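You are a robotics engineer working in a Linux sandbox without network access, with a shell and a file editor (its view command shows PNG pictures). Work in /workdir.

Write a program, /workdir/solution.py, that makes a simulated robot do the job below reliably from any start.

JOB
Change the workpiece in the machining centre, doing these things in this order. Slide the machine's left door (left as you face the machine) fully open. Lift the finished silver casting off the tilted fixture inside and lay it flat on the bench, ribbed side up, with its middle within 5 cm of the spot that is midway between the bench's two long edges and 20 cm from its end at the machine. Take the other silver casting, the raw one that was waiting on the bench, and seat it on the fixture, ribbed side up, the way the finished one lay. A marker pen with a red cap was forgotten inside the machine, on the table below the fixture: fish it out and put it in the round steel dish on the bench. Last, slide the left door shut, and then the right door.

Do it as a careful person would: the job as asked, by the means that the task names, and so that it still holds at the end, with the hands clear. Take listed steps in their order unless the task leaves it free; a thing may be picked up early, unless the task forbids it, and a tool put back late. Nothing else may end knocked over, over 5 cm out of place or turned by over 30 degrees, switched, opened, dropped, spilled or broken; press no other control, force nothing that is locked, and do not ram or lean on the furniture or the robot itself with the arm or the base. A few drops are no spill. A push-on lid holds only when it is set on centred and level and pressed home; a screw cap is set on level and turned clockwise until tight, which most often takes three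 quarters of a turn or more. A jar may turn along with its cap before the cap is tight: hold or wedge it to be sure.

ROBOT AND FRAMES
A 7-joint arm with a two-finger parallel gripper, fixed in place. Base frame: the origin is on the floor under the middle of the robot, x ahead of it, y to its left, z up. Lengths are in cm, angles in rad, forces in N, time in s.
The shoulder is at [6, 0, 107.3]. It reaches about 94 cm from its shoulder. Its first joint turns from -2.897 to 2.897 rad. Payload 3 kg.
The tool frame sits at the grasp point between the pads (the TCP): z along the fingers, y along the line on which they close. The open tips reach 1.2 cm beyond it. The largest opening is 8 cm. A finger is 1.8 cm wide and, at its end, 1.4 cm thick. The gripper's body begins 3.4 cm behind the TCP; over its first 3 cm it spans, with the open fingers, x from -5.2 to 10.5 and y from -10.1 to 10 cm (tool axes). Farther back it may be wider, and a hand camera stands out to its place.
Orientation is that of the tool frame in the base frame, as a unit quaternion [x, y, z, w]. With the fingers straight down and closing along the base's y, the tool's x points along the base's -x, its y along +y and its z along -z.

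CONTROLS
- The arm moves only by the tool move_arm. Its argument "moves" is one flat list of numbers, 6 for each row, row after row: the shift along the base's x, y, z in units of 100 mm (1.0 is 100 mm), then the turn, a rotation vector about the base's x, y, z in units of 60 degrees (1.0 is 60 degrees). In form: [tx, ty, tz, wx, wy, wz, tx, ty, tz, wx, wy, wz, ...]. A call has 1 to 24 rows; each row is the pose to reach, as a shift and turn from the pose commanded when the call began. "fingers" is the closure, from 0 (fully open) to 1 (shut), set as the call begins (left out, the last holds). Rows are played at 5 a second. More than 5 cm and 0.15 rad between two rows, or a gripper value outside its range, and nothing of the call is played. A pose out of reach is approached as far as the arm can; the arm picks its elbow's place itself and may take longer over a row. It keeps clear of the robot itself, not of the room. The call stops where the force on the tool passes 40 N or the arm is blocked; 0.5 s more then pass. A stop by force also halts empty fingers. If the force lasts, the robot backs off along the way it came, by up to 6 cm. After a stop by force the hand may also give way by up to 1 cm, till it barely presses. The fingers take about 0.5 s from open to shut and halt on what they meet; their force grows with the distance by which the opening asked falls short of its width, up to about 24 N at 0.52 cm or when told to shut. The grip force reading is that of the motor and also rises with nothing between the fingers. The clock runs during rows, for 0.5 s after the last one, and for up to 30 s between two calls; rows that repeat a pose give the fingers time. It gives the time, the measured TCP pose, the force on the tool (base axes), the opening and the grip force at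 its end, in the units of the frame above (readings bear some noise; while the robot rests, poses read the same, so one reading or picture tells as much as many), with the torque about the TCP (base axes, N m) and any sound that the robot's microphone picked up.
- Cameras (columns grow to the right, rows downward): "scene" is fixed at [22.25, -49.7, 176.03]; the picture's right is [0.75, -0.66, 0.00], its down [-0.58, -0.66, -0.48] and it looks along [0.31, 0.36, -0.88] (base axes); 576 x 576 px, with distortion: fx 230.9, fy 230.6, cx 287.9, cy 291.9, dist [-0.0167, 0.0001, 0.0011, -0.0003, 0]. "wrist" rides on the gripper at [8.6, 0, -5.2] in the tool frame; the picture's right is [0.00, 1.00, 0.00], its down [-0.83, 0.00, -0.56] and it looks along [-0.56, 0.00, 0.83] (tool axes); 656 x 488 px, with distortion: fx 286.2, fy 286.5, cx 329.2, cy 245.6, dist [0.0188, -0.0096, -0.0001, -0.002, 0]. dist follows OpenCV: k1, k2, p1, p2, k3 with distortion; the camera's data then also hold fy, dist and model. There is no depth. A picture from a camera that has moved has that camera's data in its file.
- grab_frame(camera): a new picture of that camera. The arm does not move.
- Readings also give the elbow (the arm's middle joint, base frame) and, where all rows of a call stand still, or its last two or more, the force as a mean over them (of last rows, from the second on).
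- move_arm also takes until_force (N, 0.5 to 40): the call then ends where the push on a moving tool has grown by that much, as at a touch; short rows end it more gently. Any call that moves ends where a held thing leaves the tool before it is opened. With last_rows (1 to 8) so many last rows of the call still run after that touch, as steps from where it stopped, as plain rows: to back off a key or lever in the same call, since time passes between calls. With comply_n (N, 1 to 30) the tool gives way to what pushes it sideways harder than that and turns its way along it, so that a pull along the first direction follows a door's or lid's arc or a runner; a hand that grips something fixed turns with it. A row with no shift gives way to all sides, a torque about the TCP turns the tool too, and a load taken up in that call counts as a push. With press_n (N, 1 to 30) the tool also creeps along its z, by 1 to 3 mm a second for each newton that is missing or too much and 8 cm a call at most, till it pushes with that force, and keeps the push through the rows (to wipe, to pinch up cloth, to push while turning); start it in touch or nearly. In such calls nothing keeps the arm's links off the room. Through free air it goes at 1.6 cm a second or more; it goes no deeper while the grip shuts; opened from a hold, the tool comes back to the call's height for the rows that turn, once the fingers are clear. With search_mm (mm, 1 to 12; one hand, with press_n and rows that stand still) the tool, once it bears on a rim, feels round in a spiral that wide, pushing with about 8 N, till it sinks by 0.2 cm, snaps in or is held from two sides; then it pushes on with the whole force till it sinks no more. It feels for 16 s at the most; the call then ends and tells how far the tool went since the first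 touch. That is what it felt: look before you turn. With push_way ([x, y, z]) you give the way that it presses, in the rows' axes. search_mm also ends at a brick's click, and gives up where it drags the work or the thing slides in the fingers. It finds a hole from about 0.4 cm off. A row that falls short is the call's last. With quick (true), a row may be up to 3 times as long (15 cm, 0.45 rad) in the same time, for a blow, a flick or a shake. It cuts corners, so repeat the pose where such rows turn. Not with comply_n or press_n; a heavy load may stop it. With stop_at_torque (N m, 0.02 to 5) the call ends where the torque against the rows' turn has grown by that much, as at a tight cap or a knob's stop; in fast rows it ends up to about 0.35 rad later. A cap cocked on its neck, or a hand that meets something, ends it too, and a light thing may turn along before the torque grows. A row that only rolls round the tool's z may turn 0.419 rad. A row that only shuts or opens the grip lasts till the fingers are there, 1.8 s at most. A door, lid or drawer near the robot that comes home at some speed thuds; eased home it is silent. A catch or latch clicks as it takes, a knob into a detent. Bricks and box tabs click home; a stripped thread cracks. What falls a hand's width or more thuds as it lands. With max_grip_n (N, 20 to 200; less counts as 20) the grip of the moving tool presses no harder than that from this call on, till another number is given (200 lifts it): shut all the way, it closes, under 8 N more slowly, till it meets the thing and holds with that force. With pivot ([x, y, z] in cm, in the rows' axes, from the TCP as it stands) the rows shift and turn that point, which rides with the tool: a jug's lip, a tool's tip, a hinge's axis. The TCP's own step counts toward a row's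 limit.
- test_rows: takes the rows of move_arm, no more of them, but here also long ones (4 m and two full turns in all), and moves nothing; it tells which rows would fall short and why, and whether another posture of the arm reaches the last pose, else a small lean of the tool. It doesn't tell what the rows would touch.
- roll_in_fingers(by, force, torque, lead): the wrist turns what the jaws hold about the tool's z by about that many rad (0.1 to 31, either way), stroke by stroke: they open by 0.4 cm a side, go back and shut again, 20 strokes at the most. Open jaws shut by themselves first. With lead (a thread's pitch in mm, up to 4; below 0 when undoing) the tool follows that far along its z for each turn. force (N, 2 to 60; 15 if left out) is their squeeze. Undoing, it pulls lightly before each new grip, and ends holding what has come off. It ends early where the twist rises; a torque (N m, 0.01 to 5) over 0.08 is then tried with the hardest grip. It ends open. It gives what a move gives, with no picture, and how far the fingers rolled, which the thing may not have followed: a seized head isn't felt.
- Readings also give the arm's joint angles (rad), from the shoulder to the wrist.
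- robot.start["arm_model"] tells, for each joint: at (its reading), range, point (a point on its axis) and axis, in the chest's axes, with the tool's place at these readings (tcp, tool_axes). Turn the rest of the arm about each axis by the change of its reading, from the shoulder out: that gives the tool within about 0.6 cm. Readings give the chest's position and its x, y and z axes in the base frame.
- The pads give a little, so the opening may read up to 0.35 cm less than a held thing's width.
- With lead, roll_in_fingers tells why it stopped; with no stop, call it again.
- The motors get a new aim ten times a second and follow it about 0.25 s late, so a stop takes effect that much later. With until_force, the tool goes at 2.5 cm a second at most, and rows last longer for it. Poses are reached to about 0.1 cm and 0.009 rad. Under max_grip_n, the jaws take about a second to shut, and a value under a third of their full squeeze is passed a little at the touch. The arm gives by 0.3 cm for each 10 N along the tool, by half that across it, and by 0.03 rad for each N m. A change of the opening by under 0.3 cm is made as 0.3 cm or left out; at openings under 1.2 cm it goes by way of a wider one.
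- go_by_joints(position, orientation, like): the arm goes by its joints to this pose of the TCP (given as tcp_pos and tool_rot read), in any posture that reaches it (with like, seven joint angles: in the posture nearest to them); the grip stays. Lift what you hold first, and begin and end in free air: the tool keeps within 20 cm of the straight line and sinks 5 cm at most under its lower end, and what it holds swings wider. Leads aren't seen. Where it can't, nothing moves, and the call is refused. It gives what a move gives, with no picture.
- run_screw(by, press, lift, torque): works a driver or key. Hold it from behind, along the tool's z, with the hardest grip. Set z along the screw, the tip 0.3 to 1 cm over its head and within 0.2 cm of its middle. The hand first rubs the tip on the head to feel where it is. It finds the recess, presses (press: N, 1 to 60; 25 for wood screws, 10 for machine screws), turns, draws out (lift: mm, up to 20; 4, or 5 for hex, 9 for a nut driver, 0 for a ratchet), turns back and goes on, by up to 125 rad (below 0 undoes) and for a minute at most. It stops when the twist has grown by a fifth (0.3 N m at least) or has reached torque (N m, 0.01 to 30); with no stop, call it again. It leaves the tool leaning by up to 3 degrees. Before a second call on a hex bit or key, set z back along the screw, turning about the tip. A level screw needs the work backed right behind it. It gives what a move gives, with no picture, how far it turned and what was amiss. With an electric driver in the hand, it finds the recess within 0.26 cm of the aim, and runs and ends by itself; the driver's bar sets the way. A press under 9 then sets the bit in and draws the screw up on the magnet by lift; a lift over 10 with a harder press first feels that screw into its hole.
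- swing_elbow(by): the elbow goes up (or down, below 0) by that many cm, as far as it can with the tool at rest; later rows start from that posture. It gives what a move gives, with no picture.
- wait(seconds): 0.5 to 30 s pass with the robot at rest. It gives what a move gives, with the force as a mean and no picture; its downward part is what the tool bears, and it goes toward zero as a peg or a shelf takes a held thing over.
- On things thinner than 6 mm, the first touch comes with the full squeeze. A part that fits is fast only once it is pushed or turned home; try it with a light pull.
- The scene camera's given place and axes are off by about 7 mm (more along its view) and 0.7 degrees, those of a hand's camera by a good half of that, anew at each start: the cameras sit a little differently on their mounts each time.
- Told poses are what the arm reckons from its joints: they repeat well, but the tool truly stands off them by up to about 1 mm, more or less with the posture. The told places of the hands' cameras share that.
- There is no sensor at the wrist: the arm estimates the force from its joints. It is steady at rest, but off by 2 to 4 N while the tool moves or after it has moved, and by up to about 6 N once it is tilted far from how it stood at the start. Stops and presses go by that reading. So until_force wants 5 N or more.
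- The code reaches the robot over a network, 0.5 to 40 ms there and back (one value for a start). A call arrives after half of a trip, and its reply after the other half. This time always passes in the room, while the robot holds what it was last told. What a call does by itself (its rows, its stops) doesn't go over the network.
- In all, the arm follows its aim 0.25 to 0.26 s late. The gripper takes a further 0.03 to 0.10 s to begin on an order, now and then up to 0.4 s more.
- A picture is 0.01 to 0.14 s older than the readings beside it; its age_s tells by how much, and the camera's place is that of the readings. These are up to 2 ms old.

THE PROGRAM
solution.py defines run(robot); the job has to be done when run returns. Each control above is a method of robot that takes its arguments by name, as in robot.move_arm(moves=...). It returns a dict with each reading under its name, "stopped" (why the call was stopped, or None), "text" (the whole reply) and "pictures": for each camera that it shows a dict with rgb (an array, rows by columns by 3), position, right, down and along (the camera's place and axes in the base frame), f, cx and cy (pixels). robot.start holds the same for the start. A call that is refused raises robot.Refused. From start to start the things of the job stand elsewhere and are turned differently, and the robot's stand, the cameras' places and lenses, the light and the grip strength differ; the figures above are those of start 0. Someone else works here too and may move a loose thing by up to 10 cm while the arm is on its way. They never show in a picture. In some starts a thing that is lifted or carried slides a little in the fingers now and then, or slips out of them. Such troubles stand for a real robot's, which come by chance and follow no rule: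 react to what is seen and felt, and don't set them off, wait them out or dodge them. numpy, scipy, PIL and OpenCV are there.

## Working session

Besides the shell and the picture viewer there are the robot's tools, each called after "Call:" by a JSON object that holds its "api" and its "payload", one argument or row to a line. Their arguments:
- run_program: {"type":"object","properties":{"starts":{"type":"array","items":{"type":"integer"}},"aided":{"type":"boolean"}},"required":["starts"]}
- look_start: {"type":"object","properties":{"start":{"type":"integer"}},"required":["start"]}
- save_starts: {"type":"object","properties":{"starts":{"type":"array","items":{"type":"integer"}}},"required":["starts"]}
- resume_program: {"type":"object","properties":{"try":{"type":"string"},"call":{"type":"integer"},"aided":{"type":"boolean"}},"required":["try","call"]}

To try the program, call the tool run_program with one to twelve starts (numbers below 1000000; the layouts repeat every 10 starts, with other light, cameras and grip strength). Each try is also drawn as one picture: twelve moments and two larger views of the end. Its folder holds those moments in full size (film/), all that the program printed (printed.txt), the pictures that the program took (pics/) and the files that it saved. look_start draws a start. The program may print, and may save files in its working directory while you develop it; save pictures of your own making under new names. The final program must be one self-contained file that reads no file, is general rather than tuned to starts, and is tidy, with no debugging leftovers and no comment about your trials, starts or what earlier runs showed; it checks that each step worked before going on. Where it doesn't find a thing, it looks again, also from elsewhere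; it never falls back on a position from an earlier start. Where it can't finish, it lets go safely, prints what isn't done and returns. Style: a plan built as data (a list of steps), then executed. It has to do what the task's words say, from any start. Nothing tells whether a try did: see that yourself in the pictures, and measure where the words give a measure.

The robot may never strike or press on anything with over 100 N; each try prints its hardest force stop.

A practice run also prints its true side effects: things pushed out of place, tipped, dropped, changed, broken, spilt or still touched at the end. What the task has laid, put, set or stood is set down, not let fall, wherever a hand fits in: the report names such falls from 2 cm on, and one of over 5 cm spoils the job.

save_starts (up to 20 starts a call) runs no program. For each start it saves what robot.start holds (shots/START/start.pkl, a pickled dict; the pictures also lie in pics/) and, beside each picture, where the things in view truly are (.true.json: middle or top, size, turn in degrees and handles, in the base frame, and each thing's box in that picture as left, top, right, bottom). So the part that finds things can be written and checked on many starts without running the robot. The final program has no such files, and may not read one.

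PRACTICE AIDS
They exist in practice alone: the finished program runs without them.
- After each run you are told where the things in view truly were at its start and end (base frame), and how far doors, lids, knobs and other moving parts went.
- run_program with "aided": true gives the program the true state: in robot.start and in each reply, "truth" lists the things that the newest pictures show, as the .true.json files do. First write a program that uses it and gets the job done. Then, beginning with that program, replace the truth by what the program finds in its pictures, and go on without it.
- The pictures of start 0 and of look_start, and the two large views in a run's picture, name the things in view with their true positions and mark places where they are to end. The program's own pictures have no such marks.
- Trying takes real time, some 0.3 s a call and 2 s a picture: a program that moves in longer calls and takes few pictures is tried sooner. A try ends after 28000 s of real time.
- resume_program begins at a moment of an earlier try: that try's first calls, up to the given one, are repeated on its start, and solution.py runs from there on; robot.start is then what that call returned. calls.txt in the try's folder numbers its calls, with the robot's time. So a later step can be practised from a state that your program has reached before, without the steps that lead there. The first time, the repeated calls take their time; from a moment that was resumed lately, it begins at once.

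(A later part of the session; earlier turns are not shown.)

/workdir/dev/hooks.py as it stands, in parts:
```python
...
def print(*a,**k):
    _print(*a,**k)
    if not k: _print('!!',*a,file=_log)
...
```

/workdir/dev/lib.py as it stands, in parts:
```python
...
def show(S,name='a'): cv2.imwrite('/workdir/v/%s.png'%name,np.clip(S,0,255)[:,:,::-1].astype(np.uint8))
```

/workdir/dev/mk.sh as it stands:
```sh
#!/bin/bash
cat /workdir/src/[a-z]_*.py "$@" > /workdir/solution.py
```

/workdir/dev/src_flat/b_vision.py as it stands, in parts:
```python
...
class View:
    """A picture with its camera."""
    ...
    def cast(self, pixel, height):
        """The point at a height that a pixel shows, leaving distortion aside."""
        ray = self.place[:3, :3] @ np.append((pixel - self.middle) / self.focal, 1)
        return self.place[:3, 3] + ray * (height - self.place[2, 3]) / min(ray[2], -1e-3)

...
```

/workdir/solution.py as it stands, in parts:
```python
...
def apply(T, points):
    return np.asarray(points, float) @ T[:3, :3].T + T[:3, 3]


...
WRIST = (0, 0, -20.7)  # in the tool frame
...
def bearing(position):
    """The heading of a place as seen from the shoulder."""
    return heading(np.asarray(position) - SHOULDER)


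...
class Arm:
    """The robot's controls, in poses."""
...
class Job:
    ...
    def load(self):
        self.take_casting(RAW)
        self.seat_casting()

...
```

```bash
cd /workdir; cat runs/047_start107/printed.txt; cut -c1-260 runs/047_start107/calls.txt | head -40; echo; cat runs/047_start109/printed.txt; cut -c1-260 runs/047_start109/calls.txt | head -30; cat dev/hooks.py
```

```text
Trouble with 'open the left door': it found no way there; nothing moved
Trouble with 'open the left door': it found no way there; nothing moved
Trouble with 'open the left door': it found no way there; nothing moved
Trouble with 'open the left door': it found no way there; nothing moved
Trouble with 'open the left door': it found no way there; nothing moved
Not done: open the left door; find the bench, the raw casting and the dish; lay the finished casting on the bench; seat the raw casting on the fixture; put the pen in the dish; shut the left door; shut the right door.
1 1.2 s move_arm
2 3.5 s move_arm
3 7.0 s move_arm
4 8.0 s wait
5 8.1 s grab_frame
6 11.4 s move_arm
7 12.4 s wait
8 12.4 s grab_frame
9 14.8 s move_arm
10 15.8 s wait
11 15.9 s grab_frame
12 19.2 s move_arm
13 20.3 s wait
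14 20.3 s grab_frame
15 25.1 s move_arm
16 27.8 s move_arm
17 28.9 s wait
18 28.9 s grab_frame
19 30.0 s wait
20 31.5 s move_arm
21 32.6 s wait
22 32.6 s grab_frame
23 34.2 s move_arm
24 35.2 s wait
25 35.3 s grab_frame
26 36.4 s wait
27 37.9 s move_arm
28 39.0 s wait
29 39.0 s grab_frame
30 40.6 s move_arm
31 41.6 s wait
32 41.7 s grab_frame
33 42.8 s wait
34 44.3 s move_arm
35 45.4 s wait
36 45.4 s grab_frame
37 47.0 s move_arm
38 48.0 s wait
39 48.1 s grab_frame
40 49.2 s wait

Trouble with 'open the left door': it found no way there; nothing moved
Trouble with 'open the left door': it found no way there; nothing moved
Trouble with 'open the left door': it found no way there; nothing moved
Trouble with 'open the left door': it found no way there; nothing moved
Trouble with 'open the left door': it found no way there; nothing moved
Not done: open the left door; find the bench, the raw casting and the dish; lay the finished casting on the bench; seat the raw casting on the fixture; put the pen in the dish; shut the left door; shut the right door.
1 1.1 s move_arm
2 3.8 s move_arm
3 6.9 s move_arm
4 7.9 s wait
5 7.9 s grab_frame
6 11.2 s move_arm
7 12.2 s wait
8 12.2 s grab_frame
9 14.5 s move_arm
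10 15.5 s wait
11 15.5 s grab_frame
12 18.8 s move_arm
13 19.8 s wait
14 19.8 s grab_frame
15 24.4 s move_arm
16 27.1 s move_arm
17 28.1 s wait
18 28.1 s grab_frame
19 29.1 s wait
20 30.7 s move_arm
21 31.7 s wait
22 31.7 s grab_frame
23 33.2 s move_arm
24 34.2 s wait
25 34.2 s grab_frame
26 35.3 s wait
27 36.8 s move_arm
28 37.8 s wait
29 37.8 s grab_frame
30 39.3 s move_arm

# ======== development hooks (not part of the final program)
import pickle as _pk, time as _tm
np.set_printoptions(precision=2,suppress=True,linewidth=200)
TRUTH={}
_log=open('log.txt','w',buffering=1)
def LOG(*a): print(*a,file=_log)
def six(D): return np.r_[D[:3,3],np.degrees(rotation_between(np.eye(4),D))]
class Spy:
    def __init__(s,r): s.r=r; s.start=r.start; s.Refused=r.Refused; s.n=0; s.arm=None; s.job=None; s.last=r.start; s.note(r.start)
    def note(s,r):
        for t in r.get('truth') or []:
            o=TRUTH.get(t['name'])
            if o and 'centre' in t and t['name'] in ('raw timing cover','marker pen','chip dish','timing cover casting') and (np.linalg.norm(np.subtract(o['centre'],t['centre']))>0.15): LOG('      truth:',t['name'],t['centre'],t.get('yaw'),t.get('tilt'))
            TRUTH[t['name']]=t
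    def __getattr__(s,name):
        f=getattr(s.r,name)
        def g(**k):
            r=f(**k); s.n+=1; s.note(r)
            if name=='grab_frame':
                p=dict(r['pictures'][k['camera']]); p['truth']=dict(TRUTH); p['width']=s.last['gripper_width']
                p['T']=pose(s.last['tcp_pos'],Rotation.from_quat(s.last['tool_rot']).as_matrix()); p['mount']=None if s.arm is None else s.arm.mount_error
                p['machine']=getattr(s.job,'machine',None)
                _pk.dump(p,open('%s%03d.pkl'%(k['camera'][0],s.n),'wb')); LOG('  #%d picture'%s.n)
            elif 'tcp_pos' in r:
                s.last=r
                LOG('  #%d %s t=%.1f'%(s.n,name[:5],r['time']),r['tcp_pos'],'F',r['force'],'w',r['gripper_width'],r['grasp_force'],'q',np.round(r['joint angles'],1),'el',(np.round(apply(inverse(s.job.machine),r['elbow'])) if s.job is not None and s.job.machine is not None else '[]'),(r['stopped'] or '')[11:50],' '.join(l for l in r['text'].split('\n') if 'sound' in l or 'heard' in l))
            return r
        return g
def _fmt(x):
    if isinstance(x,np.ndarray) and x.shape==(4,4): return 'T%s yaw %.1f tilt %.1f'%(x[:3,3],heading(x[:3,0]),math.degrees(math.acos(min(1,abs(x[2,2])))))
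    if isinstance(x,tuple): return ' | '.join(_fmt(y) for y in x)
    if isinstance(x,(float,np.floating)): return '%.2f'%x
    return str(x)[:80]
_depth=[0]
def _logged(f,name):
    def g(*a,**k):
        _depth[0]+=1
        try: r=f(*a,**k)
        finally: _depth[0]-=1
        if _depth[0]==0: LOG('    >',name,_fmt(r))
        return r
    return g
for _n in 'settle_casting search_casting casting_near casting_in_fingers survey find_door find_bench find_dish dish_near find_pen pen_in_fingers'.split(): globals()[_n]=_logged(globals()[_n],_n)
for _n in ('landing',): setattr(Job,_n,_logged(getattr(Job,_n),_n))
_init=Job.__init__
def _init2(self,robot):
    _init(self,robot); robot.arm=self.arm; robot.job=self
    if STATE:
        self.__dict__.update(STATE); self.arm.mount_error=STATE['_mount']
Job.__init__=_init2
_perform=perform
def perform(job,step,refused):
    LOG('==',step.what,'| call',job.arm.robot.n+CALL0)
    st={k:v for k,v in job.__dict__.items() if k not in('arm','fixture_views')}; st['_mount']=job.arm.mount_error; st['_call']=job.arm.robot.n+CALL0
    _pk.dump(st,open('state%d.pkl'%ALL.index(step),'wb'))
    return _perform(job,step,refused)
ALL=list(PLAN); CALL0=0; STATE=None
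_print=print
def print(*a,**k):
    _print(*a,**k)
    if not k: _print('!!',*a,file=_log)
_run=run
def run(robot): _run(Spy(robot))

_sif=Job.see_in_fingers
def _sif2(self):
    v=_sif(self)
    if self.carried!=PEN: LOG('    held: tcp in casting',inverse(self.held)[:3,3],min((six(self.held@G)[3:] for G in RING_GRIPS),key=np.linalg.norm))
    return v
Job.see_in_fingers=_sif2

_lf=Job.lower_fingers
def _lf2(self,grip,way):
    LOG('    lower',grip[:3,3],'yaw %.0f pitch %.0f run %.0f room %.1f'%(heading(grip[:3,2]),math.degrees(math.acos(-grip[2,2])),way[0,0],room_in_machine(apply(grip,HAND_POINTS))))
    return _lf(self,grip,way)
Job.lower_fingers=_lf2
```

```bash
cd /workdir; cat runs/047_start101/printed.txt; cut -c1-220 runs/047_start101/calls.txt | tail -50; ls runs/047_start101 runs/047_start101/film
```

```text
Trouble with 'put the pen in the dish': stopped in row 6: the held thing left the tool; the commanded pose is now the measured one
Trouble with 'shut the right door': stopped in row 2: the arm was blocked (arm near the robot's body); the commanded pose is now the measured one
Trouble with 'shut the right door': stopped in row 2: the arm was blocked (arm near the robot's body); the commanded pose is now the measured one
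Trouble with 'shut the right door': stopped in row 1: the arm was blocked (arm near the robot's body); the commanded pose is now the measured one
Trouble with 'shut the right door': stopped in row 1: the arm was blocked (arm near the robot's body); the commanded pose is now the measured one
Trouble with 'shut the right door': stopped in row 1: the arm was blocked (arm near the robot's body); the commanded pose is now the measured one
Trouble with letting go: stopped in row 1: the arm was blocked (arm near the robot's body); the commanded pose is now the measured one
Not done: shut the right door.
183 382.5 s move_arm
184 386.5 s move_arm
185 387.5 s wait
186 387.5 s grab_frame
187 390.0 s move_arm
188 392.2 s go_by_joints
189 395.7 s move_arm
190 396.7 s wait
191 396.8 s grab_frame
192 398.1 s move_arm
193 400.0 s move_arm
194 402.2 s move_arm
195 404.0 s move_arm
196 405.4 s move_arm
197 409.5 s move_arm
198 413.6 s move_arm
199 417.7 s move_arm
200 422.8 s move_arm
201 424.5 s move_arm
202 426.3 s move_arm
203 428.2 s move_arm
204 430.1 s move_arm
205 431.1 s wait
206 431.1 s grab_frame
207 433.9 s move_arm
208 436.1 s go_by_joints
209 440.3 s move_arm
210 441.3 s wait
211 441.3 s grab_frame
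212 442.5 s move_arm
213 444.4 s move_arm
214 446.5 s move_arm
215 448.3 s move_arm
216 449.6 s move_arm
217 453.7 s move_arm
218 457.8 s move_arm
219 462.0 s move_arm
220 467.3 s move_arm
221 469.5 s move_arm
222 470.2 s move_arm
223 471.2 s wait
224 472.0 s move_arm
225 473.0 s wait
226 473.7 s move_arm
227 474.7 s wait
228 475.4 s move_arm
229 476.4 s wait
230 477.1 s move_arm
231 478.1 s wait
232 478.8 s move_arm
runs/047_start101:
calls.txt
film
film.png
pics
printed.txt
solution.py

runs/047_start101/film:
00_0s.png
01_24s.png
02_42s.png
03_68s.png
04_99s.png
05_132s.png
06_161s.png
07_206s.png
08_262s.png
09_326s.png
10_386s.png
11_479s.png
```

```bash
cd /workdir; cp solution.py dev/final_047.py; python3 - <<'E'
import pickle,numpy as np
for s in (27,29,100,101,107,109):
    d=pickle.load(open(f'shots/{s}/start.pkl','rb'))
    print(s,d['tcp_pos'],d['tool_rot'],d['joint angles'],d['elbow'])
print(d['arm_model'])
E
cat > dev/e20.py <<'E'

def run(robot):
    r=robot.start
    print(r['tcp_pos'],r['tool_rot'],r['joint angles'],r['elbow'])
    arm=Arm(robot)
    j,tool=r['joint angles'],arm.tool
    like=[math.radians(bearing(apply(tool, WRIST))), j[1]*math.cos(j[2]),0,j[3],j[4],j[5],j[6]]
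    print('like',like)
    try:
        r=robot.go_by_joints(position=r['tcp_pos'],orientation=r['tool_rot'],like=like); print(r['text'])
    except robot.Refused as e: print('refused',e)
    try:
        r=robot.swing_elbow(by=10); print(r['text'])
    except robot.Refused as e: print('refused',e)
    try:
        r=robot.swing_elbow(by=10); print(r['text'])
    except robot.Refused as e: print('refused',e)
E
cd dev; ./mk.sh e20.py
```

```text
27 [33.52, -2.52, 143.31] [0.0, 1.0, 0.0, 0.0] [-0.007, -0.592, -0.04, 1.653, -0.026, 2.079, -0.054] [-4.82, -0.3, 138.1]
29 [30.36, 14.44, 148.03] [0.002, 1.0, 0.001, 0.002] [0.443, -0.459, 0.047, 1.395, 0.026, 2.203, 0.504] [-0.22, -2.5, 139.3]
100 [37.18, -17.46, 145.4] [0.0, 1.0, 0.0, 0.0] [-0.386, -0.328, -0.082, 1.377, -0.031, 2.091, -0.478] [3.48, 0.29, 139.89]
101 [35.19, -18.53, 146.92] [-0.001, 1.0, -0.001, 0.001] [-0.234, -0.332, -0.211, 1.318, -0.082, 2.145, -0.48] [3.0, -1.09, 139.81]
107 [29.34, -16.36, 148.36] [-0.001, 1.0, 0.0, 0.0] [-0.4, -0.447, -0.11, 1.367, -0.059, 2.218, -0.536] [-0.1, 1.6, 139.3]
109 [29.72, -28.37, 143.31] [0.001, 1.0, 0.0, 0.0] [-0.709, -0.344, -0.11, 1.459, -0.04, 2.023, -0.829] [3.2, 1.2, 139.8]
{'at': [-0.70913, -0.34348, -0.1103, 1.45997, -0.04102, 2.02336, -0.82955], 'range': [[-2.86234, 2.86234], [-1.72788, 1.72788], [-2.86234, 2.86234], [0.10472, 3.03687], [-2.86234, 2.86234], [-0.57596, 3.12414], [-3.64774, 2.07694]], 'point': [[6.0, 0.0, 0.0], [6.0, 0.0, 0.0], [-2.08, 6.93, 29.75], [3.19, 1.21, 32.52], [23.79, -21.87, 56.71], [23.79, -21.87, 56.71], [29.73, -28.36, 46.0]], 'axis': [[0.0, 0.0, 1.0], [0.6512, 0.7589, 0.0], [-0.2556, 0.2194, 0.9416], [0.7259, 0.6868, 0.0371], [0.6063, -0.6644, 0.4369], [0.7386, 0.6742, 0.0002], [-0.0001, 0.0004, -1.0]], 'slides': [False, False, False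, False, False, False, False], 'tcp': [29.73, -28.36, 36.0], 'tool_axes': [[-1.0, 0.0014, 0.0001], [0.0014, 1.0, 0.0004], [-0.0001, 0.0004, -1.0]]}
```

Call:
{"api": "resume_program", "payload": {
  "try": "047_start107",
  "call": 17
}}

```text
start 107: the program ran to its end; ended at 31 s after 3 calls; force stops 0; side effects: cover doesn't lie flat; picture: runs/049_start107/film.png
truly, at the start (base frame, cm): left machine door middle [62.4, 6.1, 145.3], slid to 0.0 (shut 0.0, open 44.8); timing cover casting middle [78.7, -37.8, 125.5], turned -135.0 degrees; robot bench top [36.4, 105.0, 72.0], turned -135.0 degrees; raw timing cover middle [19.1, 70.1, 73.5], turned -135.0 degrees; fixture seat top [79.3, -38.6, 124.3], turned -135.0 degrees; marker pen middle [62.6, -30.5, 92.9], turned -87.0 degrees; chip dish middle [47.4, 34.7, 74.1], turned -135.0 degrees; right machine door middle [-8.3, -64.7, 145.3], slid to 44.8 (shut 0.0, open 44.8)
truly, at the end (base frame, cm): left machine door middle [62.4, 6.1, 145.3], slid to 0.0 (shut 0.0, open 44.8); timing cover casting middle [78.7, -37.8, 125.5], turned -135.0 degrees; robot bench top [36.4, 105.0, 72.0], turned -135.0 degrees; raw timing cover middle [19.1, 70.1, 73.5], turned -135.0 degrees; fixture seat top [79.3, -38.6, 124.3], turned -135.0 degrees; marker pen middle [62.6, -30.5, 92.9], turned -87.0 degrees; chip dish middle [47.4, 34.7, 74.1], turned -135.0 degrees; right machine door middle [-8.3, -64.7, 145.3], slid to 44.8 (shut 0.0, open 44.8)
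truly, parts that move: left machine door slides from 0 (shut) to 448 (open) mm: 0 at the start, 0 to 0 on the way, 0 at the end; right machine door slides from 0 (shut) to 448 (open) mm: 448 at the start, 448 to 448 on the way, 448 at the end; front fixture clamp turns from 0 (shut) to 72 (open) degrees: 72 at the start, 72 to 72 on the way, 72 at the end
[33.64, 4.01, 143.97] [0.361, 0.869, -0.13, 0.312] [-1.281, -1.353, 0.396, 1.997, 0.552, 1.702, 0.031] [0.69, 28.88, 121.6]
like [0.6289000589656446, -1.2482930817834905, 0, 1.997, 0.552, 1.702, 0.031]
refused it found no way there; nothing moved
time: 30.0
tcp_pos: [33.64, 4.02, 143.97]
tool_rot: [0.361, 0.869, -0.13, 0.312]
force: [1.0, 0.1, 1.7]
ft_torque: [0.18, 0.09, 0.2]
gripper_width: 8.0
grasp_force: 0.0
joint angles: [-1.066, -1.265, 0.426, 2.014, 0.396, 1.609, 0.18]
elbow: [-4.5, 26.08, 123.99]
out of reach, approached as far as the arm can: row 1
chest position: [0.0, 0.01, 107.31]
chest axes: [[1.0, 0.0, -0.0001], [0.0, 1.0, 0.0], [0.0001, 0.0, 1.0]]
time: 30.8
tcp_pos: [33.63, 4.02, 143.97]
tool_rot: [0.361, 0.869, -0.131, 0.312]
force: [0.8, 0.1, 1.8]
ft_torque: [0.18, 0.07, 0.2]
gripper_width: 8.0
grasp_force: 0.0
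joint angles: [-1.066, -1.267, 0.426, 2.016, 0.396, 1.609, 0.18]
elbow: [-4.51, 26.11, 123.91]
out of reach, approached as far as the arm can: row 1
chest position: [0.0, 0.01, 107.31]
chest axes: [[1.0, 0.0, 0.0], [0.0, 1.0, 0.0], [0.0, 0.0, 1.0]]
```

```bash
cd /workdir; cat > dev/e20.py <<'E'

def run(robot):
    r=robot.start
    print(r['text'])
E
cd dev; ./mk.sh e20.py; cat src/../../src/a_geometry.py 2>/dev/null || cat ../src/a_geometry.py
```

```text
"""Change the workpiece in the machining centre.

The job is the list of steps in PLAN, at the end of this file. Lengths are in cm
and poses are 4 x 4 matrices. The program knows the shapes of the machine and of
the castings; where anything stands is measured with the cameras.
"""
import collections
import itertools
import math

import cv2
import numpy as np
from scipy.ndimage import maximum_filter
from scipy.optimize import least_squares
from scipy.spatial.transform import Rotation


class StepFailed(Exception):
    """A step could not be finished."""


# ------------------------------------------------------------------ geometry

def unit(v):
    v = np.asarray(v, float)
    return v / np.linalg.norm(v, axis=-1, keepdims=True)


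def pose(position, rotation=np.eye(3)):
    T = np.eye(4)
    T[:3, :3], T[:3, 3] = rotation, position
    return T


def shift(x=0.0, y=0.0, z=0.0):
    return pose([x, y, z])


def turn(axis, degrees):
    return pose([0, 0, 0], Rotation.from_euler(axis, degrees, degrees=True).as_matrix())


def twist(six):
    """The pose given by a shift and a rotation vector."""
    return pose(six[:3], Rotation.from_rotvec(six[3:]).as_matrix())


def inverse(T):
    return np.linalg.inv(T)


def apply(T, points):
    return np.asarray(points, float) @ T[:3, :3].T + T[:3, 3]


def rotation_between(A, B):
    return Rotation.from_matrix(B[:3, :3] @ A[:3, :3].T).as_rotvec()


def gap(A, B):
    """Distance (cm) and angle (degrees) between two poses."""
    return (np.linalg.norm(B[:3, 3] - A[:3, 3]),
            math.degrees(np.linalg.norm(rotation_between(A, B))))


def heading(v):
    return math.degrees(math.atan2(v[1], v[0]))


def toward(degrees):
    return np.array([math.cos(math.radians(degrees)), math.sin(math.radians(degrees)), 0.0])


def wrap(degrees):
    return (degrees + 180) % 360 - 180


def flat(position, yaw):
    return pose(position) @ turn("z", yaw)


def hand(position, yaw, pitch=0.0, roll=0.0):
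    """Tool pose: fingers pitched from straight down toward yaw, camera behind them."""
    return flat(position, yaw) @ turn("y", 180 - pitch) @ turn("z", roll)


def backed(T, distance):
    return T @ shift(z=-distance)


def span(low, high, step):
    return np.arange(low, high + step / 2, step)


def shifts(xs, ys, zs=(0.0,)):
    poses = np.tile(np.eye(4), (len(xs) * len(ys) * len(zs), 1, 1))
    poses[:, :3, 3] = list(itertools.product(xs, ys, zs))
    return poses


def turns(axis, angles):
    return np.array([turn(axis, a) for a in angles])


def combine(*sets):
    """All products of one pose from each set."""
    poses = np.eye(4)[None]
    for more in sets:
        poses = (poses[:, None] @ np.reshape(more, (1, -1, 4, 4))).reshape(-1, 4, 4)
    return poses
```

Call:
{"api": "resume_program", "payload": {
  "try": "047_start101",
  "call": 222
}}

```text
start 101: the program ran to its end; ended at 470 s after 0 calls; force stops 0; side effects: none; picture: runs/050_start101/film.png
truly, at the start (base frame, cm): left machine door middle [62.4, 6.1, 145.3], slid to 0.0 (shut 0.0, open 44.8); timing cover casting middle [78.7, -37.8, 125.5], turned -135.0 degrees; raw timing cover middle [26.0, 75.9, 73.5], turned -49.0 degrees; fixture seat top [79.3, -38.6, 124.3], turned -135.0 degrees; marker pen middle [55.6, -36.8, 92.9], turned -2.0 degrees; chip dish middle [47.4, 34.7, 74.1], turned -135.0 degrees; right machine door middle [-8.3, -64.7, 145.3], slid to 44.8 (shut 0.0, open 44.8); front fixture clamp middle [61.2, -30.6, 117.7], turned to 72.0 degrees (shut 0.0, open 72.0)
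truly, at the end (base frame, cm): left machine door middle [62.4, 6.1, 145.3], slid to -0.0 (shut 0.0, open 44.8); timing cover casting middle [60.4, 60.5, 73.5], turned -122.0 degrees; raw timing cover middle [78.7, -37.8, 125.5], turned -135.0 degrees; fixture seat top [79.3, -38.6, 124.3], turned -135.0 degrees; chip dish middle [47.4, 34.7, 74.1], turned -135.0 degrees; right machine door middle [23.4, -33.0, 145.3], slid to -0.0 (shut 0.0, open 44.8); front fixture clamp middle [61.2, -30.6, 117.7], turned to 72.0 degrees (shut 0.0, open 72.0); front piston rod middle [62.3, -32.7, 111.7], slid to 1.33 (shut 0.0, open 1.3)
truly, parts that move: left machine door slides from 0 (shut) to 448 (open) mm: 0 at the start, 0 to 448 on the way, -0 at the end; right machine door slides from 0 (shut) to 448 (open) mm: 448 at the start, -0 to 448 on the way, -0 at the end; front fixture clamp turns from 0 (shut) to 72 (open) degrees: 72 at the start, 72 to 72 on the way, 72 at the end; front piston rod slides from 0 (shut) to 13 (open) mm: 13.3 at the start, 13.3 to 13.3 on the way, 13.3 at the end; right fixture clamp turns from 0 (shut) to 72 (open) degrees: 72 at the start, 72 to 72 on the way, 72 at the end; tilting fixture turns from 0 (shut) to 35 (open) degrees: 35 at the start, 35 to 35 on the way, 35 at the end; left fixture clamp turns from 0 (shut) to 72 (open) degrees: 72 at the start, 72 to 72 on the way, 72 at the end; right piston rod slides from 0 (shut) to 13 (open) mm: 13.3 at the start, 13.3 to 13.3 on the way, 13.3 at the end
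time: 470.2
tcp_pos: [34.26, -12.77, 136.49]
tool_rot: [0.327, 0.811, -0.181, 0.45]
force: [-2.9, 1.6, 1.9]
ft_torque: [-0.04, -0.17, 0.08]
gripper_width: 5.47
grasp_force: 0.1
joint angles: [-1.037, -1.365, 0.368, 2.599, 0.461, 0.862, -0.093]
elbow: [-6.41, 26.8, 121.31]
joints allow a turn about the tool's z of: [2.618, 0.0]
chest position: [0.01, 0.02, 107.29]
chest axes: [[1.0, 0.0, 0.0], [0.0, 1.0, 0.0], [0.0, 0.0, 1.0]]
stops so far: 1
stopped in row 2: the arm was blocked (arm near the robot's body); the commanded pose is now the measured one
```

View /workdir/runs/047_start101/film/11_479s.png

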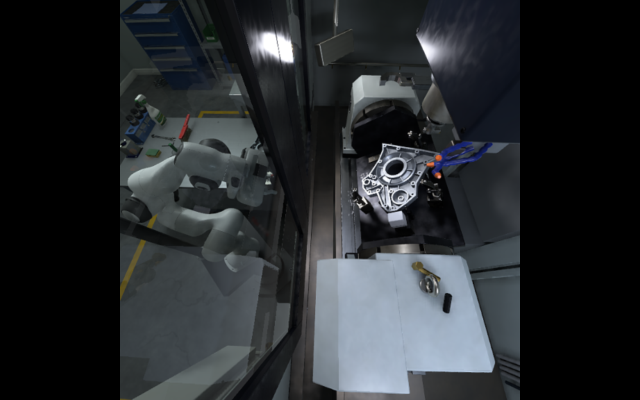

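```bash
cd /workdir; for s in 21 20 27 22; do echo == $s; awk '/== shut the right door/{f=1} f' runs/039_start$s/log.txt | grep -v picture | grep -v '>' | sed -E 's/F \[[^]]*\] w [0-9.]+ [0-9.-]+//' | cut -c1-150; done
```

```text
== 21
== 20
== shut the right door | call 198
  #199 move_ t=414.4 [20.48, -18.19, 145.02]  q [ 0.6 -0.9 -0.4  1.6 -0.5  2.4  0.6] el [-30. -37. 132.]  
  #200 go_by t=416.6 [20.51, -18.17, 145.01]  q [-0.3 -0.7 -0.2  1.6 -0.2  2.2  0. ] el [-41. -24. 137.]  
  #201 move_ t=420.6 [0.86, -33.02, 143.99]  q [-1.3 -0.9 -0.2  2.1 -0.1  1.3 -0.1] el [-48.  -7. 133.]  
  #202 wait t=421.6 [0.86, -33.02, 143.99]  q [-1.3 -0.9 -0.2  2.1 -0.1  1.3 -0.1] el [-48.  -7. 133.]  
  #204 move_ t=422.8 [0.86, -33.02, 143.99]  q [-1.3 -0.9 -0.2  2.1 -0.1  1.3 -0.1] el [-48.  -7. 133.]  
  #205 move_ t=424.8 [1.78, -39.84, 144.66]  q [-1.3 -0.9 -0.3  2.3 -0.1  0.7 -0.1] el [-47.  -8. 133.]  
  #206 move_ t=426.9 [2.0, -41.54, 138.61]  q [-1.3 -0.9 -0.3  2.4 -0.1  0.6 -0.1] el [-47.  -8. 133.]  
  #207 move_ t=428.6 [2.45, -44.86, 136.49]  q [-1.3 -0.8 -0.3  2.4 -0.1  0.5 -0.1] el [-45. -10. 135.]  
  #208 move_ t=430.0 [2.46, -44.86, 136.49]  q [-1.3 -0.8 -0.3  2.4 -0.1  0.5 -0.1] el [-45.  -9. 135.]  
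  #209 move_ t=434.1 [12.27, -34.44, 136.49]  q [-1.3 -1.1 -0.1  2.6  0.   0.7 -0.1] el [-51.  -6. 129.]  
  #210 move_ t=438.2 [23.01, -24.08, 136.53]  q [-1.2 -1.3  0.1  2.6  0.2  0.9 -0.1] el [-55.  -5. 124.]  
  #211 move_ t=442.4 [33.57, -13.65, 136.52]  q [-1.1 -1.4  0.4  2.6  0.5  0.9 -0.1] el [-56.  -5. 121.]  
  #212 move_ t=447.7 [34.54, -12.65, 136.51]  q [-1.  -1.4  0.4  2.6  0.5  0.9 -0.1] el [-57.  -6. 121.]  
  #213 move_ t=450.3 [34.36, -12.82, 136.49]  q [-1.  -1.4  0.4  2.6  0.5  0.9 -0.1] el [-57.  -6. 121.]  
  #214 move_ t=452.0 [32.88, -9.56, 138.6]  q [-1.1 -1.4  0.4  2.5  0.5  1.  -0.1] el [-57.  -5. 119.]  
  #215 move_ t=454.0 [30.91, -9.09, 144.66]  q [-1.1 -1.4  0.3  2.4  0.4  1.1 -0.1] el [-56.  -5. 122.]  
  #216 move_ t=455.9 [25.72, -4.15, 143.95]  q [-1.1 -1.3  0.2  2.1  0.4  1.6 -0.1] el [-56.  -5. 123.]  
  #217 wait t=456.9 [25.73, -4.17, 143.95]  q [-1.1 -1.3  0.2  2.1  0.4  1.6 -0.1] el [-56.  -5. 123.]  
!! The job is done.
== 27
== shut the right door | call 179
  #180 move_ t=382.4 [20.51, -18.05, 145.04]  q [ 0.6 -0.9 -0.4  1.6 -0.5  2.4  0.6] el [-30. -37. 133.]  
  #181 go_by t=384.7 [20.53, -18.08, 145.07]  q [-0.3 -0.7 -0.2  1.6 -0.2  2.2  0. ] el [-41. -24. 137.]  
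  #182 move_ t=388.6 [0.84, -32.82, 143.89]  q [-1.3 -0.9 -0.2  2.1 -0.1  1.3 -0.1] el [-48.  -7. 133.]  
  #183 wait t=389.7 [0.86, -32.81, 143.88]  q [-1.3 -0.9 -0.2  2.1 -0.1  1.3 -0.1] el [-48.  -7. 133.]  
  #185 move_ t=390.8 [0.86, -32.82, 143.88]  q [-1.3 -0.9 -0.2  2.1 -0.1  1.3 -0.1] el [-48.  -7. 133.]  
  #186 move_ t=392.8 [1.71, -39.75, 144.69]  q [-1.3 -0.9 -0.2  2.3 -0.1  0.8 -0.1] el [-47.  -8. 133.]  
  #187 move_ t=394.9 [1.93, -41.46, 138.6]  q [-1.3 -0.9 -0.3  2.4 -0.1  0.6 -0.1] el [-47.  -8. 133.]  
  #188 move_ t=396.6 [2.36, -44.71, 136.5]  q [-1.3 -0.8 -0.3  2.4 -0.1  0.5 -0.1] el [-46. -10. 135.]  
  #189 move_ t=398.0 [2.36, -44.71, 136.5]  q [-1.3 -0.8 -0.3  2.4 -0.1  0.5 -0.1] el [-46. -10. 135.]  
  #190 move_ t=402.1 [12.24, -34.36, 136.58]  q [-1.3 -1.1 -0.1  2.6  0.   0.7 -0.1] el [-51.  -6. 129.]  
  #191 move_ t=406.2 [23.1, -23.96, 136.6]  q [-1.2 -1.3  0.1  2.6  0.2  0.9 -0.1] el [-55.  -5. 124.]  
  #192 move_ t=410.3 [33.51, -13.63, 136.53]  q [-1.1 -1.4  0.4  2.6  0.5  0.9 -0.1] el [-57.  -5. 121.]  
  #193 move_ t=415.9 [34.38, -12.75, 136.51]  q [-1.1 -1.4  0.4  2.6  0.5  0.9 -0.1] el [-57.  -6. 121.] row 24: the force on the tool changed b 
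  #194 move_ t=418.1 [34.29, -12.78, 136.5]  q [-1.1 -1.4  0.4  2.6  0.5  0.9 -0.1] el [-57.  -6. 121.]  
  #195 move_ t=419.8 [32.36, -10.26, 138.52]  q [-1.1 -1.4  0.3  2.5  0.5  1.  -0.1] el [-57.  -5. 119.]  
  #196 move_ t=421.7 [30.75, -9.21, 144.64]  q [-1.1 -1.4  0.3  2.4  0.4  1.1 -0.1] el [-56.  -5. 122.]  
  #197 move_ t=423.6 [25.75, -4.2, 143.94]  q [-1.1 -1.3  0.2  2.1  0.3  1.6 -0.1] el [-56.  -6. 123.]  
  #198 wait t=424.6 [25.76, -4.22, 143.93]  q [-1.1 -1.3  0.2  2.1  0.3  1.6 -0.1] el [-56.  -6. 123.]  
!! The job is done.
== 22
== shut the right door | call 188
  #189 move_ t=405.4 [20.53, -10.95, 145.02]  q [ 0.8 -1.  -0.3  1.6 -0.4  2.4  0.7] el [-20. -43. 132.]  
  #190 go_by t=407.5 [20.5, -10.94, 145.07]  q [-0.  -0.8 -0.2  1.7 -0.2  2.3  0.1] el [-36. -34. 135.]  
  #191 move_ t=411.0 [0.81, -25.69, 143.91]  q [-0.2 -1.4 -0.2  2.1 -0.9  1.9  0.6] el [-47. -39. 122.]  
  #192 wait t=412.0 [0.84, -25.69, 143.91]  q [-0.2 -1.4 -0.2  2.1 -0.9  1.9  0.6] el [-47. -39. 122.]  
  #194 move_ t=413.2 [0.84, -25.69, 143.91]  q [-0.2 -1.4 -0.2  2.1 -0.9  1.9  0.6] el [-47. -39. 122.]  
  #195 move_ t=415.1 [1.77, -32.45, 144.72]  q [-0.1 -1.5 -0.3  2.2 -1.2  1.6  0.6] el [-47. -42. 118.]  
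  #196 move_ t=417.2 [1.98, -34.17, 138.61]  q [-0.2 -1.6 -0.4  2.4 -1.2  1.4  0.6] el [-49. -41. 115.]  
  #197 move_ t=418.9 [2.36, -37.58, 136.45]  q [-0.3 -1.5 -0.5  2.4 -1.3  1.3  0.7] el [-50. -40. 116.]  
  #198 move_ t=420.2 [2.36, -37.57, 136.45]  q [-0.3 -1.5 -0.5  2.4 -1.3  1.3  0.7] el [-50. -40. 116.]  
  #199 move_ t=424.4 [12.29, -27.14, 136.54]  q [-0.2 -1.5 -0.3  2.5 -1.   1.4  0.7] el [-49. -40. 116.]  
  #200 move_ t=428.5 [23.03, -16.87, 136.57]  q [-0.1 -1.4 -0.1  2.6 -0.8  1.3  0.8] el [-47. -42. 120.]  
  #201 move_ t=432.6 [33.64, -6.45, 136.52]  q [ 0.  -1.2  0.1  2.5 -0.7  1.1  0.9] el [-43. -41. 126.]  
  #202 move_ t=438.1 [34.38, -5.7, 136.51]  q [ 0.  -1.2  0.1  2.5 -0.7  1.1  0.9] el [-43. -40. 127.] row 24: the force on the tool changed b heard: 
  #203 move_ t=439.7 [34.39, -5.68, 136.48]  q [ 0.  -1.2  0.1  2.5 -0.7  1.1  0.9] el [-43. -40. 127.]  
  #204 move_ t=441.4 [32.24, -3.21, 138.53]  q [ 0.1 -1.2  0.1  2.5 -0.6  1.2  0.9] el [-43. -41. 126.]  
  #205 move_ t=443.3 [30.78, -2.07, 144.65]  q [ 0.  -1.1  0.2  2.3 -0.6  1.3  0.9] el [-43. -39. 128.]  
  #206 move_ t=445.2 [25.73, 2.79, 144.02]  q [ 0.  -1.1  0.2  2.1 -0.4  1.7  0.8] el [-42. -38. 129.]  
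  #207 wait t=446.2 [25.74, 2.77, 144.01]  q [ 0.  -1.1  0.2  2.1 -0.4  1.7  0.8] el [-42. -38. 129.]  
!! The job is done.
```

View /workdir/runs/050_start101/film.png

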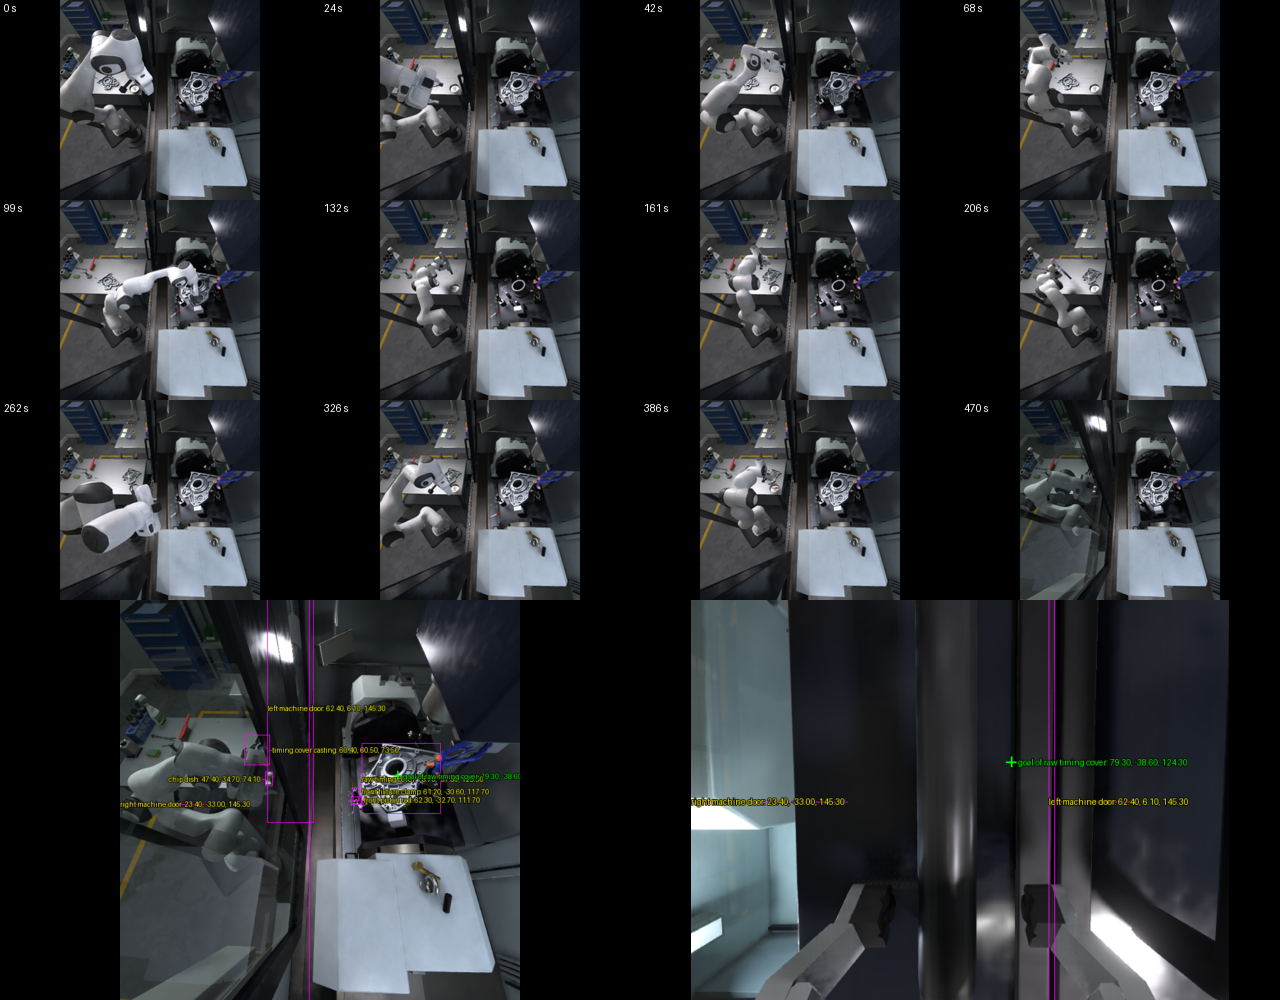

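```bash
cd /workdir; grep -l "robot's body\|near the rob\|was blocked" runs/*/log.txt runs/*/printed.txt 2>/dev/null | head -20; grep -h "blocked" runs/*/log.txt | cut -c1-220 | head -20
```

```text
runs/016_start3/log.txt
runs/019_start8/log.txt
runs/016_start3/printed.txt
runs/019_start8/printed.txt
runs/047_start101/printed.txt
runs/050_start101/printed.txt
  #185 move_ t=372.1 [4.4, -20.91, 140.15] F [-0.2, -0.4, -0.2] w 5.49 0.0 q [ 1.  -1.5  0.2  2.3 -1.4  2.7  1.1] row 15: the arm was blocked; the comman 
!! Trouble with 'shut the right door': stopped in row 15: the arm was blocked; the commanded pose is now the measured one.
  #186 move_ t=374.4 [4.58, -20.44, 140.27] F [0.3, -2.2, 1.7] w 5.49 0.1 q [ 1.  -1.5  0.2  2.3 -1.4  2.7  1.1] row 3: the arm was blocked (forearm on  
!! Trouble with 'shut the right door': stopped in row 3: the arm was blocked (forearm on something outside); the commanded pose is now the measured one.
  #187 move_ t=376.4 [4.04, -20.49, 140.22] F [1.5, -2.3, 1.0] w 5.49 0.2 q [ 1.  -1.5  0.2  2.3 -1.4  2.7  1.1] row 4: the arm was blocked; the command 
!! Trouble with 'shut the right door': stopped in row 4: the arm was blocked; the commanded pose is now the measured one.
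  #188 move_ t=378.4 [2.81, -22.09, 140.27] F [1.8, 0.5, -0.2] w 5.49 0.1 q [ 0.9 -1.6  0.2  2.3 -1.4  2.7  1. ] row 4: the arm was blocked (forearm on  
!! Trouble with 'shut the right door': stopped in row 4: the arm was blocked (forearm on something outside); the commanded pose is now the measured one.
  #178 move_ t=370.3 [29.84, -8.06, 139.62] F [1.3, -1.0, -2.9] w 5.49 0.1 q [-1.  -1.6  0.3  2.6  0.4  0.9 -0.1] el [-59.  -7. 115.] row 7: the arm was blocked (arm near th 
!! Trouble with 'shut the right door': stopped in row 7: the arm was blocked (arm near the robot's body); the commanded pose is now the measured one
  #180 move_ t=372.6 [29.07, -7.61, 139.95] F [-0.5, -1.3, -1.0] w 5.49 0.0 q [-1.  -1.6  0.3  2.6  0.4  1.  -0.1] el [-59.  -7. 115.] row 4: the arm was blocked (arm near th 
!! Trouble with 'shut the right door': stopped in row 4: the arm was blocked (arm near the robot's body); the commanded pose is now the measured one
  #183 move_ t=376.0 [27.9, -6.65, 140.8] F [0.7, -0.3, -1.6] w 5.49 0.1 q [-1.  -1.6  0.3  2.6  0.4  1.  -0.1] el [-60.  -7. 114.] row 1: the arm was blocked (forearm on  
!! Trouble with 'shut the right door': stopped in row 1: the arm was blocked (forearm on the robot's body); the commanded pose is now the measured one
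  #185 move_ t=378.6 [25.89, -4.67, 140.36] F [0.5, 0.0, -1.7] w 5.49 0.0 q [-1.  -1.6  0.2  2.5  0.4  1.2 -0.1] el [-59.  -7. 115.] row 6: the arm was blocked (arm near th 
!! Trouble with 'shut the right door': stopped in row 6: the arm was blocked (arm near the robot's body); the commanded pose is now the measured one
```

View /workdir/shots/107/pics/000_scene.png

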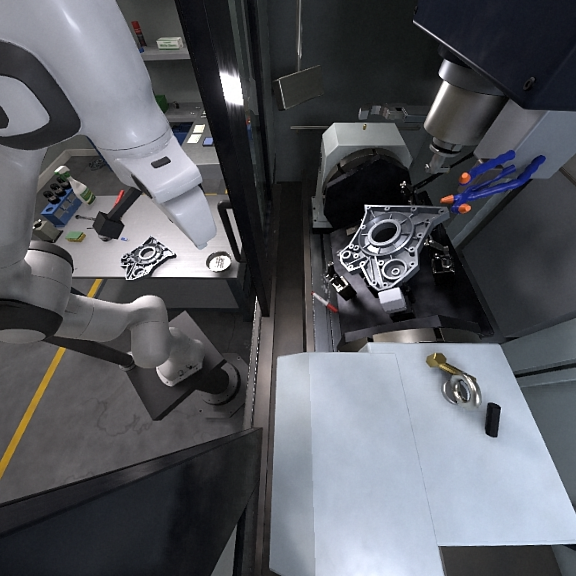

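```bash
cd /workdir; ls shots/107 shots/107/pics; cat shots/107/pics/000_scene.json; cat dev/lib.py; grep -n "class View" -A60 src/b_vision.py | head -90
```

```text
shots/107:
pics
start.pkl

shots/107/pics:
000_scene.json
000_scene.png
000_scene.true.json
000_wrist.json
000_wrist.png
000_wrist.true.json
{"position": [22.28, -49.71, 176.05], "right": [0.7218, -0.6921, 0.0], "down": [-0.6018, -0.6276, -0.4939], "along": [0.3418, 0.3565, -0.8695], "f": 216.2, "cx": 287.9, "cy": 291.9, "fy": 215.9, "dist": [-0.0167, 0.0001, 0.0011, -0.0003, 0], "model": "radial", "age_s": 0.087}import pickle,sys,glob,json,time
for f in sorted(glob.glob('/workdir/src/[a-z]_*.py')): exec(compile(open(f).read(),f,'exec'))
np.set_printoptions(precision=2,suppress=True,linewidth=170)
L=lambda f:pickle.load(open('/workdir/runs/'+f+'.pkl','rb'))
def six(D): return np.r_[D[:3,3],np.degrees(rotation_between(np.eye(4),D))]
CAL=pickle.load(open('/workdir/dev/cal.pkl','rb'))
def MF(r):
    c=L(r+'/w005')['truth']['timing cover casting']['centre']
    return flat([c[0],c[1],0],-45)@shift(-49.2,-8.05)
def V(r,i):
    p=L(r+'/w%03d'%i); return View(p,p['width']).corrected(CAL[r][1] if r in CAL else p['mount'])
def ortho(v,T,half,ppc):
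    g=(np.arange(int(2*half*ppc))+0.5)/ppc-half
    X,Y=np.meshgrid(g,-g); P=apply(T,np.dstack([X,Y,0*X]))
    return v.sample(v.rgb,v.project(P))
def show(S,name='a'): cv2.imwrite('/workdir/v/%s.png'%name,np.clip(S,0,255)[:,:,::-1].astype(np.uint8))
18:class View:
19-    """A picture with its camera."""
20-
21-    def __init__(self, picture, jaws=None):
22-        self.rgb = np.asarray(picture["rgb"], np.float32)
23-        self.grey = np.log(self.rgb.mean(axis=2) + 12)
24-        axes = np.column_stack([picture[k] for k in ("right", "down", "along")])
25-        self.told = pose(picture["position"], Rotation.from_matrix(axes).as_matrix())
26-        self.place = self.told
27-        self.focal = np.array([picture["f"], picture.get("fy", picture["f"])])
28-        self.middle = np.array([picture["cx"], picture["cy"]])
29-        self.dist = np.array(picture.get("dist", [0] * 5), float)
30-        self.free = np.zeros(self.grey.shape, np.uint8)
31-        self.free[3:-3, 3:-3] = 1
32-        if jaws is not None:
33-            self.hide_fingers(jaws)
34-        self.fields = {}
35-
36-    def hide_fingers(self, jaws):
37-        for side in (-1, 1):
38-            outline = [(jaws * 14 - 22, 334), (jaws * 14 + 62, 334), (jaws * 25 + 135, 488),
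39-                       (jaws * 22, 488), (jaws * 14 - 18, 420)]
40-            corners = [(self.middle[0] + side * x, y) for x, y in outline]
41-            cv2.fillPoly(self.free, [np.int32(corners)], 0)
42-
43-    def corrected(self, mount_error):
44-        self.place = self.told @ twist(mount_error)
45-        return self
46-
47-    def project(self, points):
48-        c = (points - self.place[:3, 3]) @ self.place[:3, :3]
49-        depth = np.maximum(c[..., 2], 1e-3)
50-        x, y = np.clip(c[..., 0] / depth, -2, 2), np.clip(c[..., 1] / depth, -2, 2)
51-        k1, k2, p1, p2, k3 = self.dist
52-        r = x * x + y * y
53-        g = 1 + r * (k1 + r * (k2 + r * k3))
54-        return self.middle + self.focal * np.stack(
55-            [x * g + 2 * p1 * x * y + p2 * (r + 2 * x * x),
56-             y * g + p1 * (r + 2 * y * y) + 2 * p2 * x * y], axis=-1)
57-
58-    def cast(self, pixel, height):
59-        """The point at a height that a pixel shows, leaving distortion aside."""
60-        ray = self.place[:3, :3] @ np.append((pixel - self.middle) / self.focal, 1)
61-        return self.place[:3, 3] + ray * (height - self.place[2, 3]) / min(ray[2], -1e-3)
62-
63-    def scale(self, point):
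64-        """Pixels per cm at a point."""
65-        return self.focal[0] / np.linalg.norm(point - self.place[:3, 3])
66-
67-    @staticmethod
68-    def sample(image, pixels):
69-        at = pixels.reshape(-1, 2).astype(np.float32)
70-        rows = np.pad(at, ((0, -len(at) % 1024), (0, 0))).reshape(-1, 1024, 2)
71-        values = cv2.remap(image, rows, None, cv2.INTER_LINEAR).reshape(rows.size // 2, -1)
72-        return values[:len(at)].reshape(pixels.shape[:-1] + image.shape[2:])
73-
74-    def sees(self, pixels):
75-        return self.sample(self.free, pixels) > 0
76-
77-    def thinned(self, T, shape):
78-        """Those of a shape's points that spread evenly over the picture."""
```

```bash
cd /workdir/dev; cat > t38.py <<'E'
from lib import *
d=pickle.load(open('/workdir/shots/107/start.pkl','rb'))
v=View(d['pictures']['scene'])
for px in [(128,361),(90,349),(48,338)]:
    print(px,[v.cast(np.array(px,float),h)[:2] for h in (74,90,107,120,135)])
for px in [(185,312),(228,362),(155,421),(125,372)]:
    print('plate',px,v.cast(np.array(px,float),74))
d=pickle.load(open('/workdir/shots/29/start.pkl','rb'))
S=np.hstack([cv2.resize(pickle.load(open('/workdir/shots/%d/start.pkl'%s,'rb'))['pictures']['scene']['rgb'][200:460,:260],None,fx=2.4,fy=2.4) for s in (29,109)])
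show(S)
E
python3 t38.py
```

```text
(128, 361) [array([-15.92,  16.58]), array([-9.93,  6.19]), array([-3.57, -4.86]), array([  1.3, -13.3]), array([  6.91, -23.04])]
(90, 349) [array([-26.5 ,  34.37]), array([-18.85,  21.19]), array([-10.72,   7.18]), array([-4.51, -3.53]), array([  2.66, -15.89])]
(48, 338) [array([-39.22,  53.96]), array([-29.58,  37.71]), array([-19.34,  20.44]), array([-11.5 ,   7.23]), array([-2.46, -8.01])]
plate (185, 312) [15.84 20.24 74.  ]
plate (228, 362) [ 16.97 -15.58  74.  ]
plate (155, 421) [-18.17 -14.08  74.  ]
plate (125, 372) [-18.95  12.83  74.  ]
```

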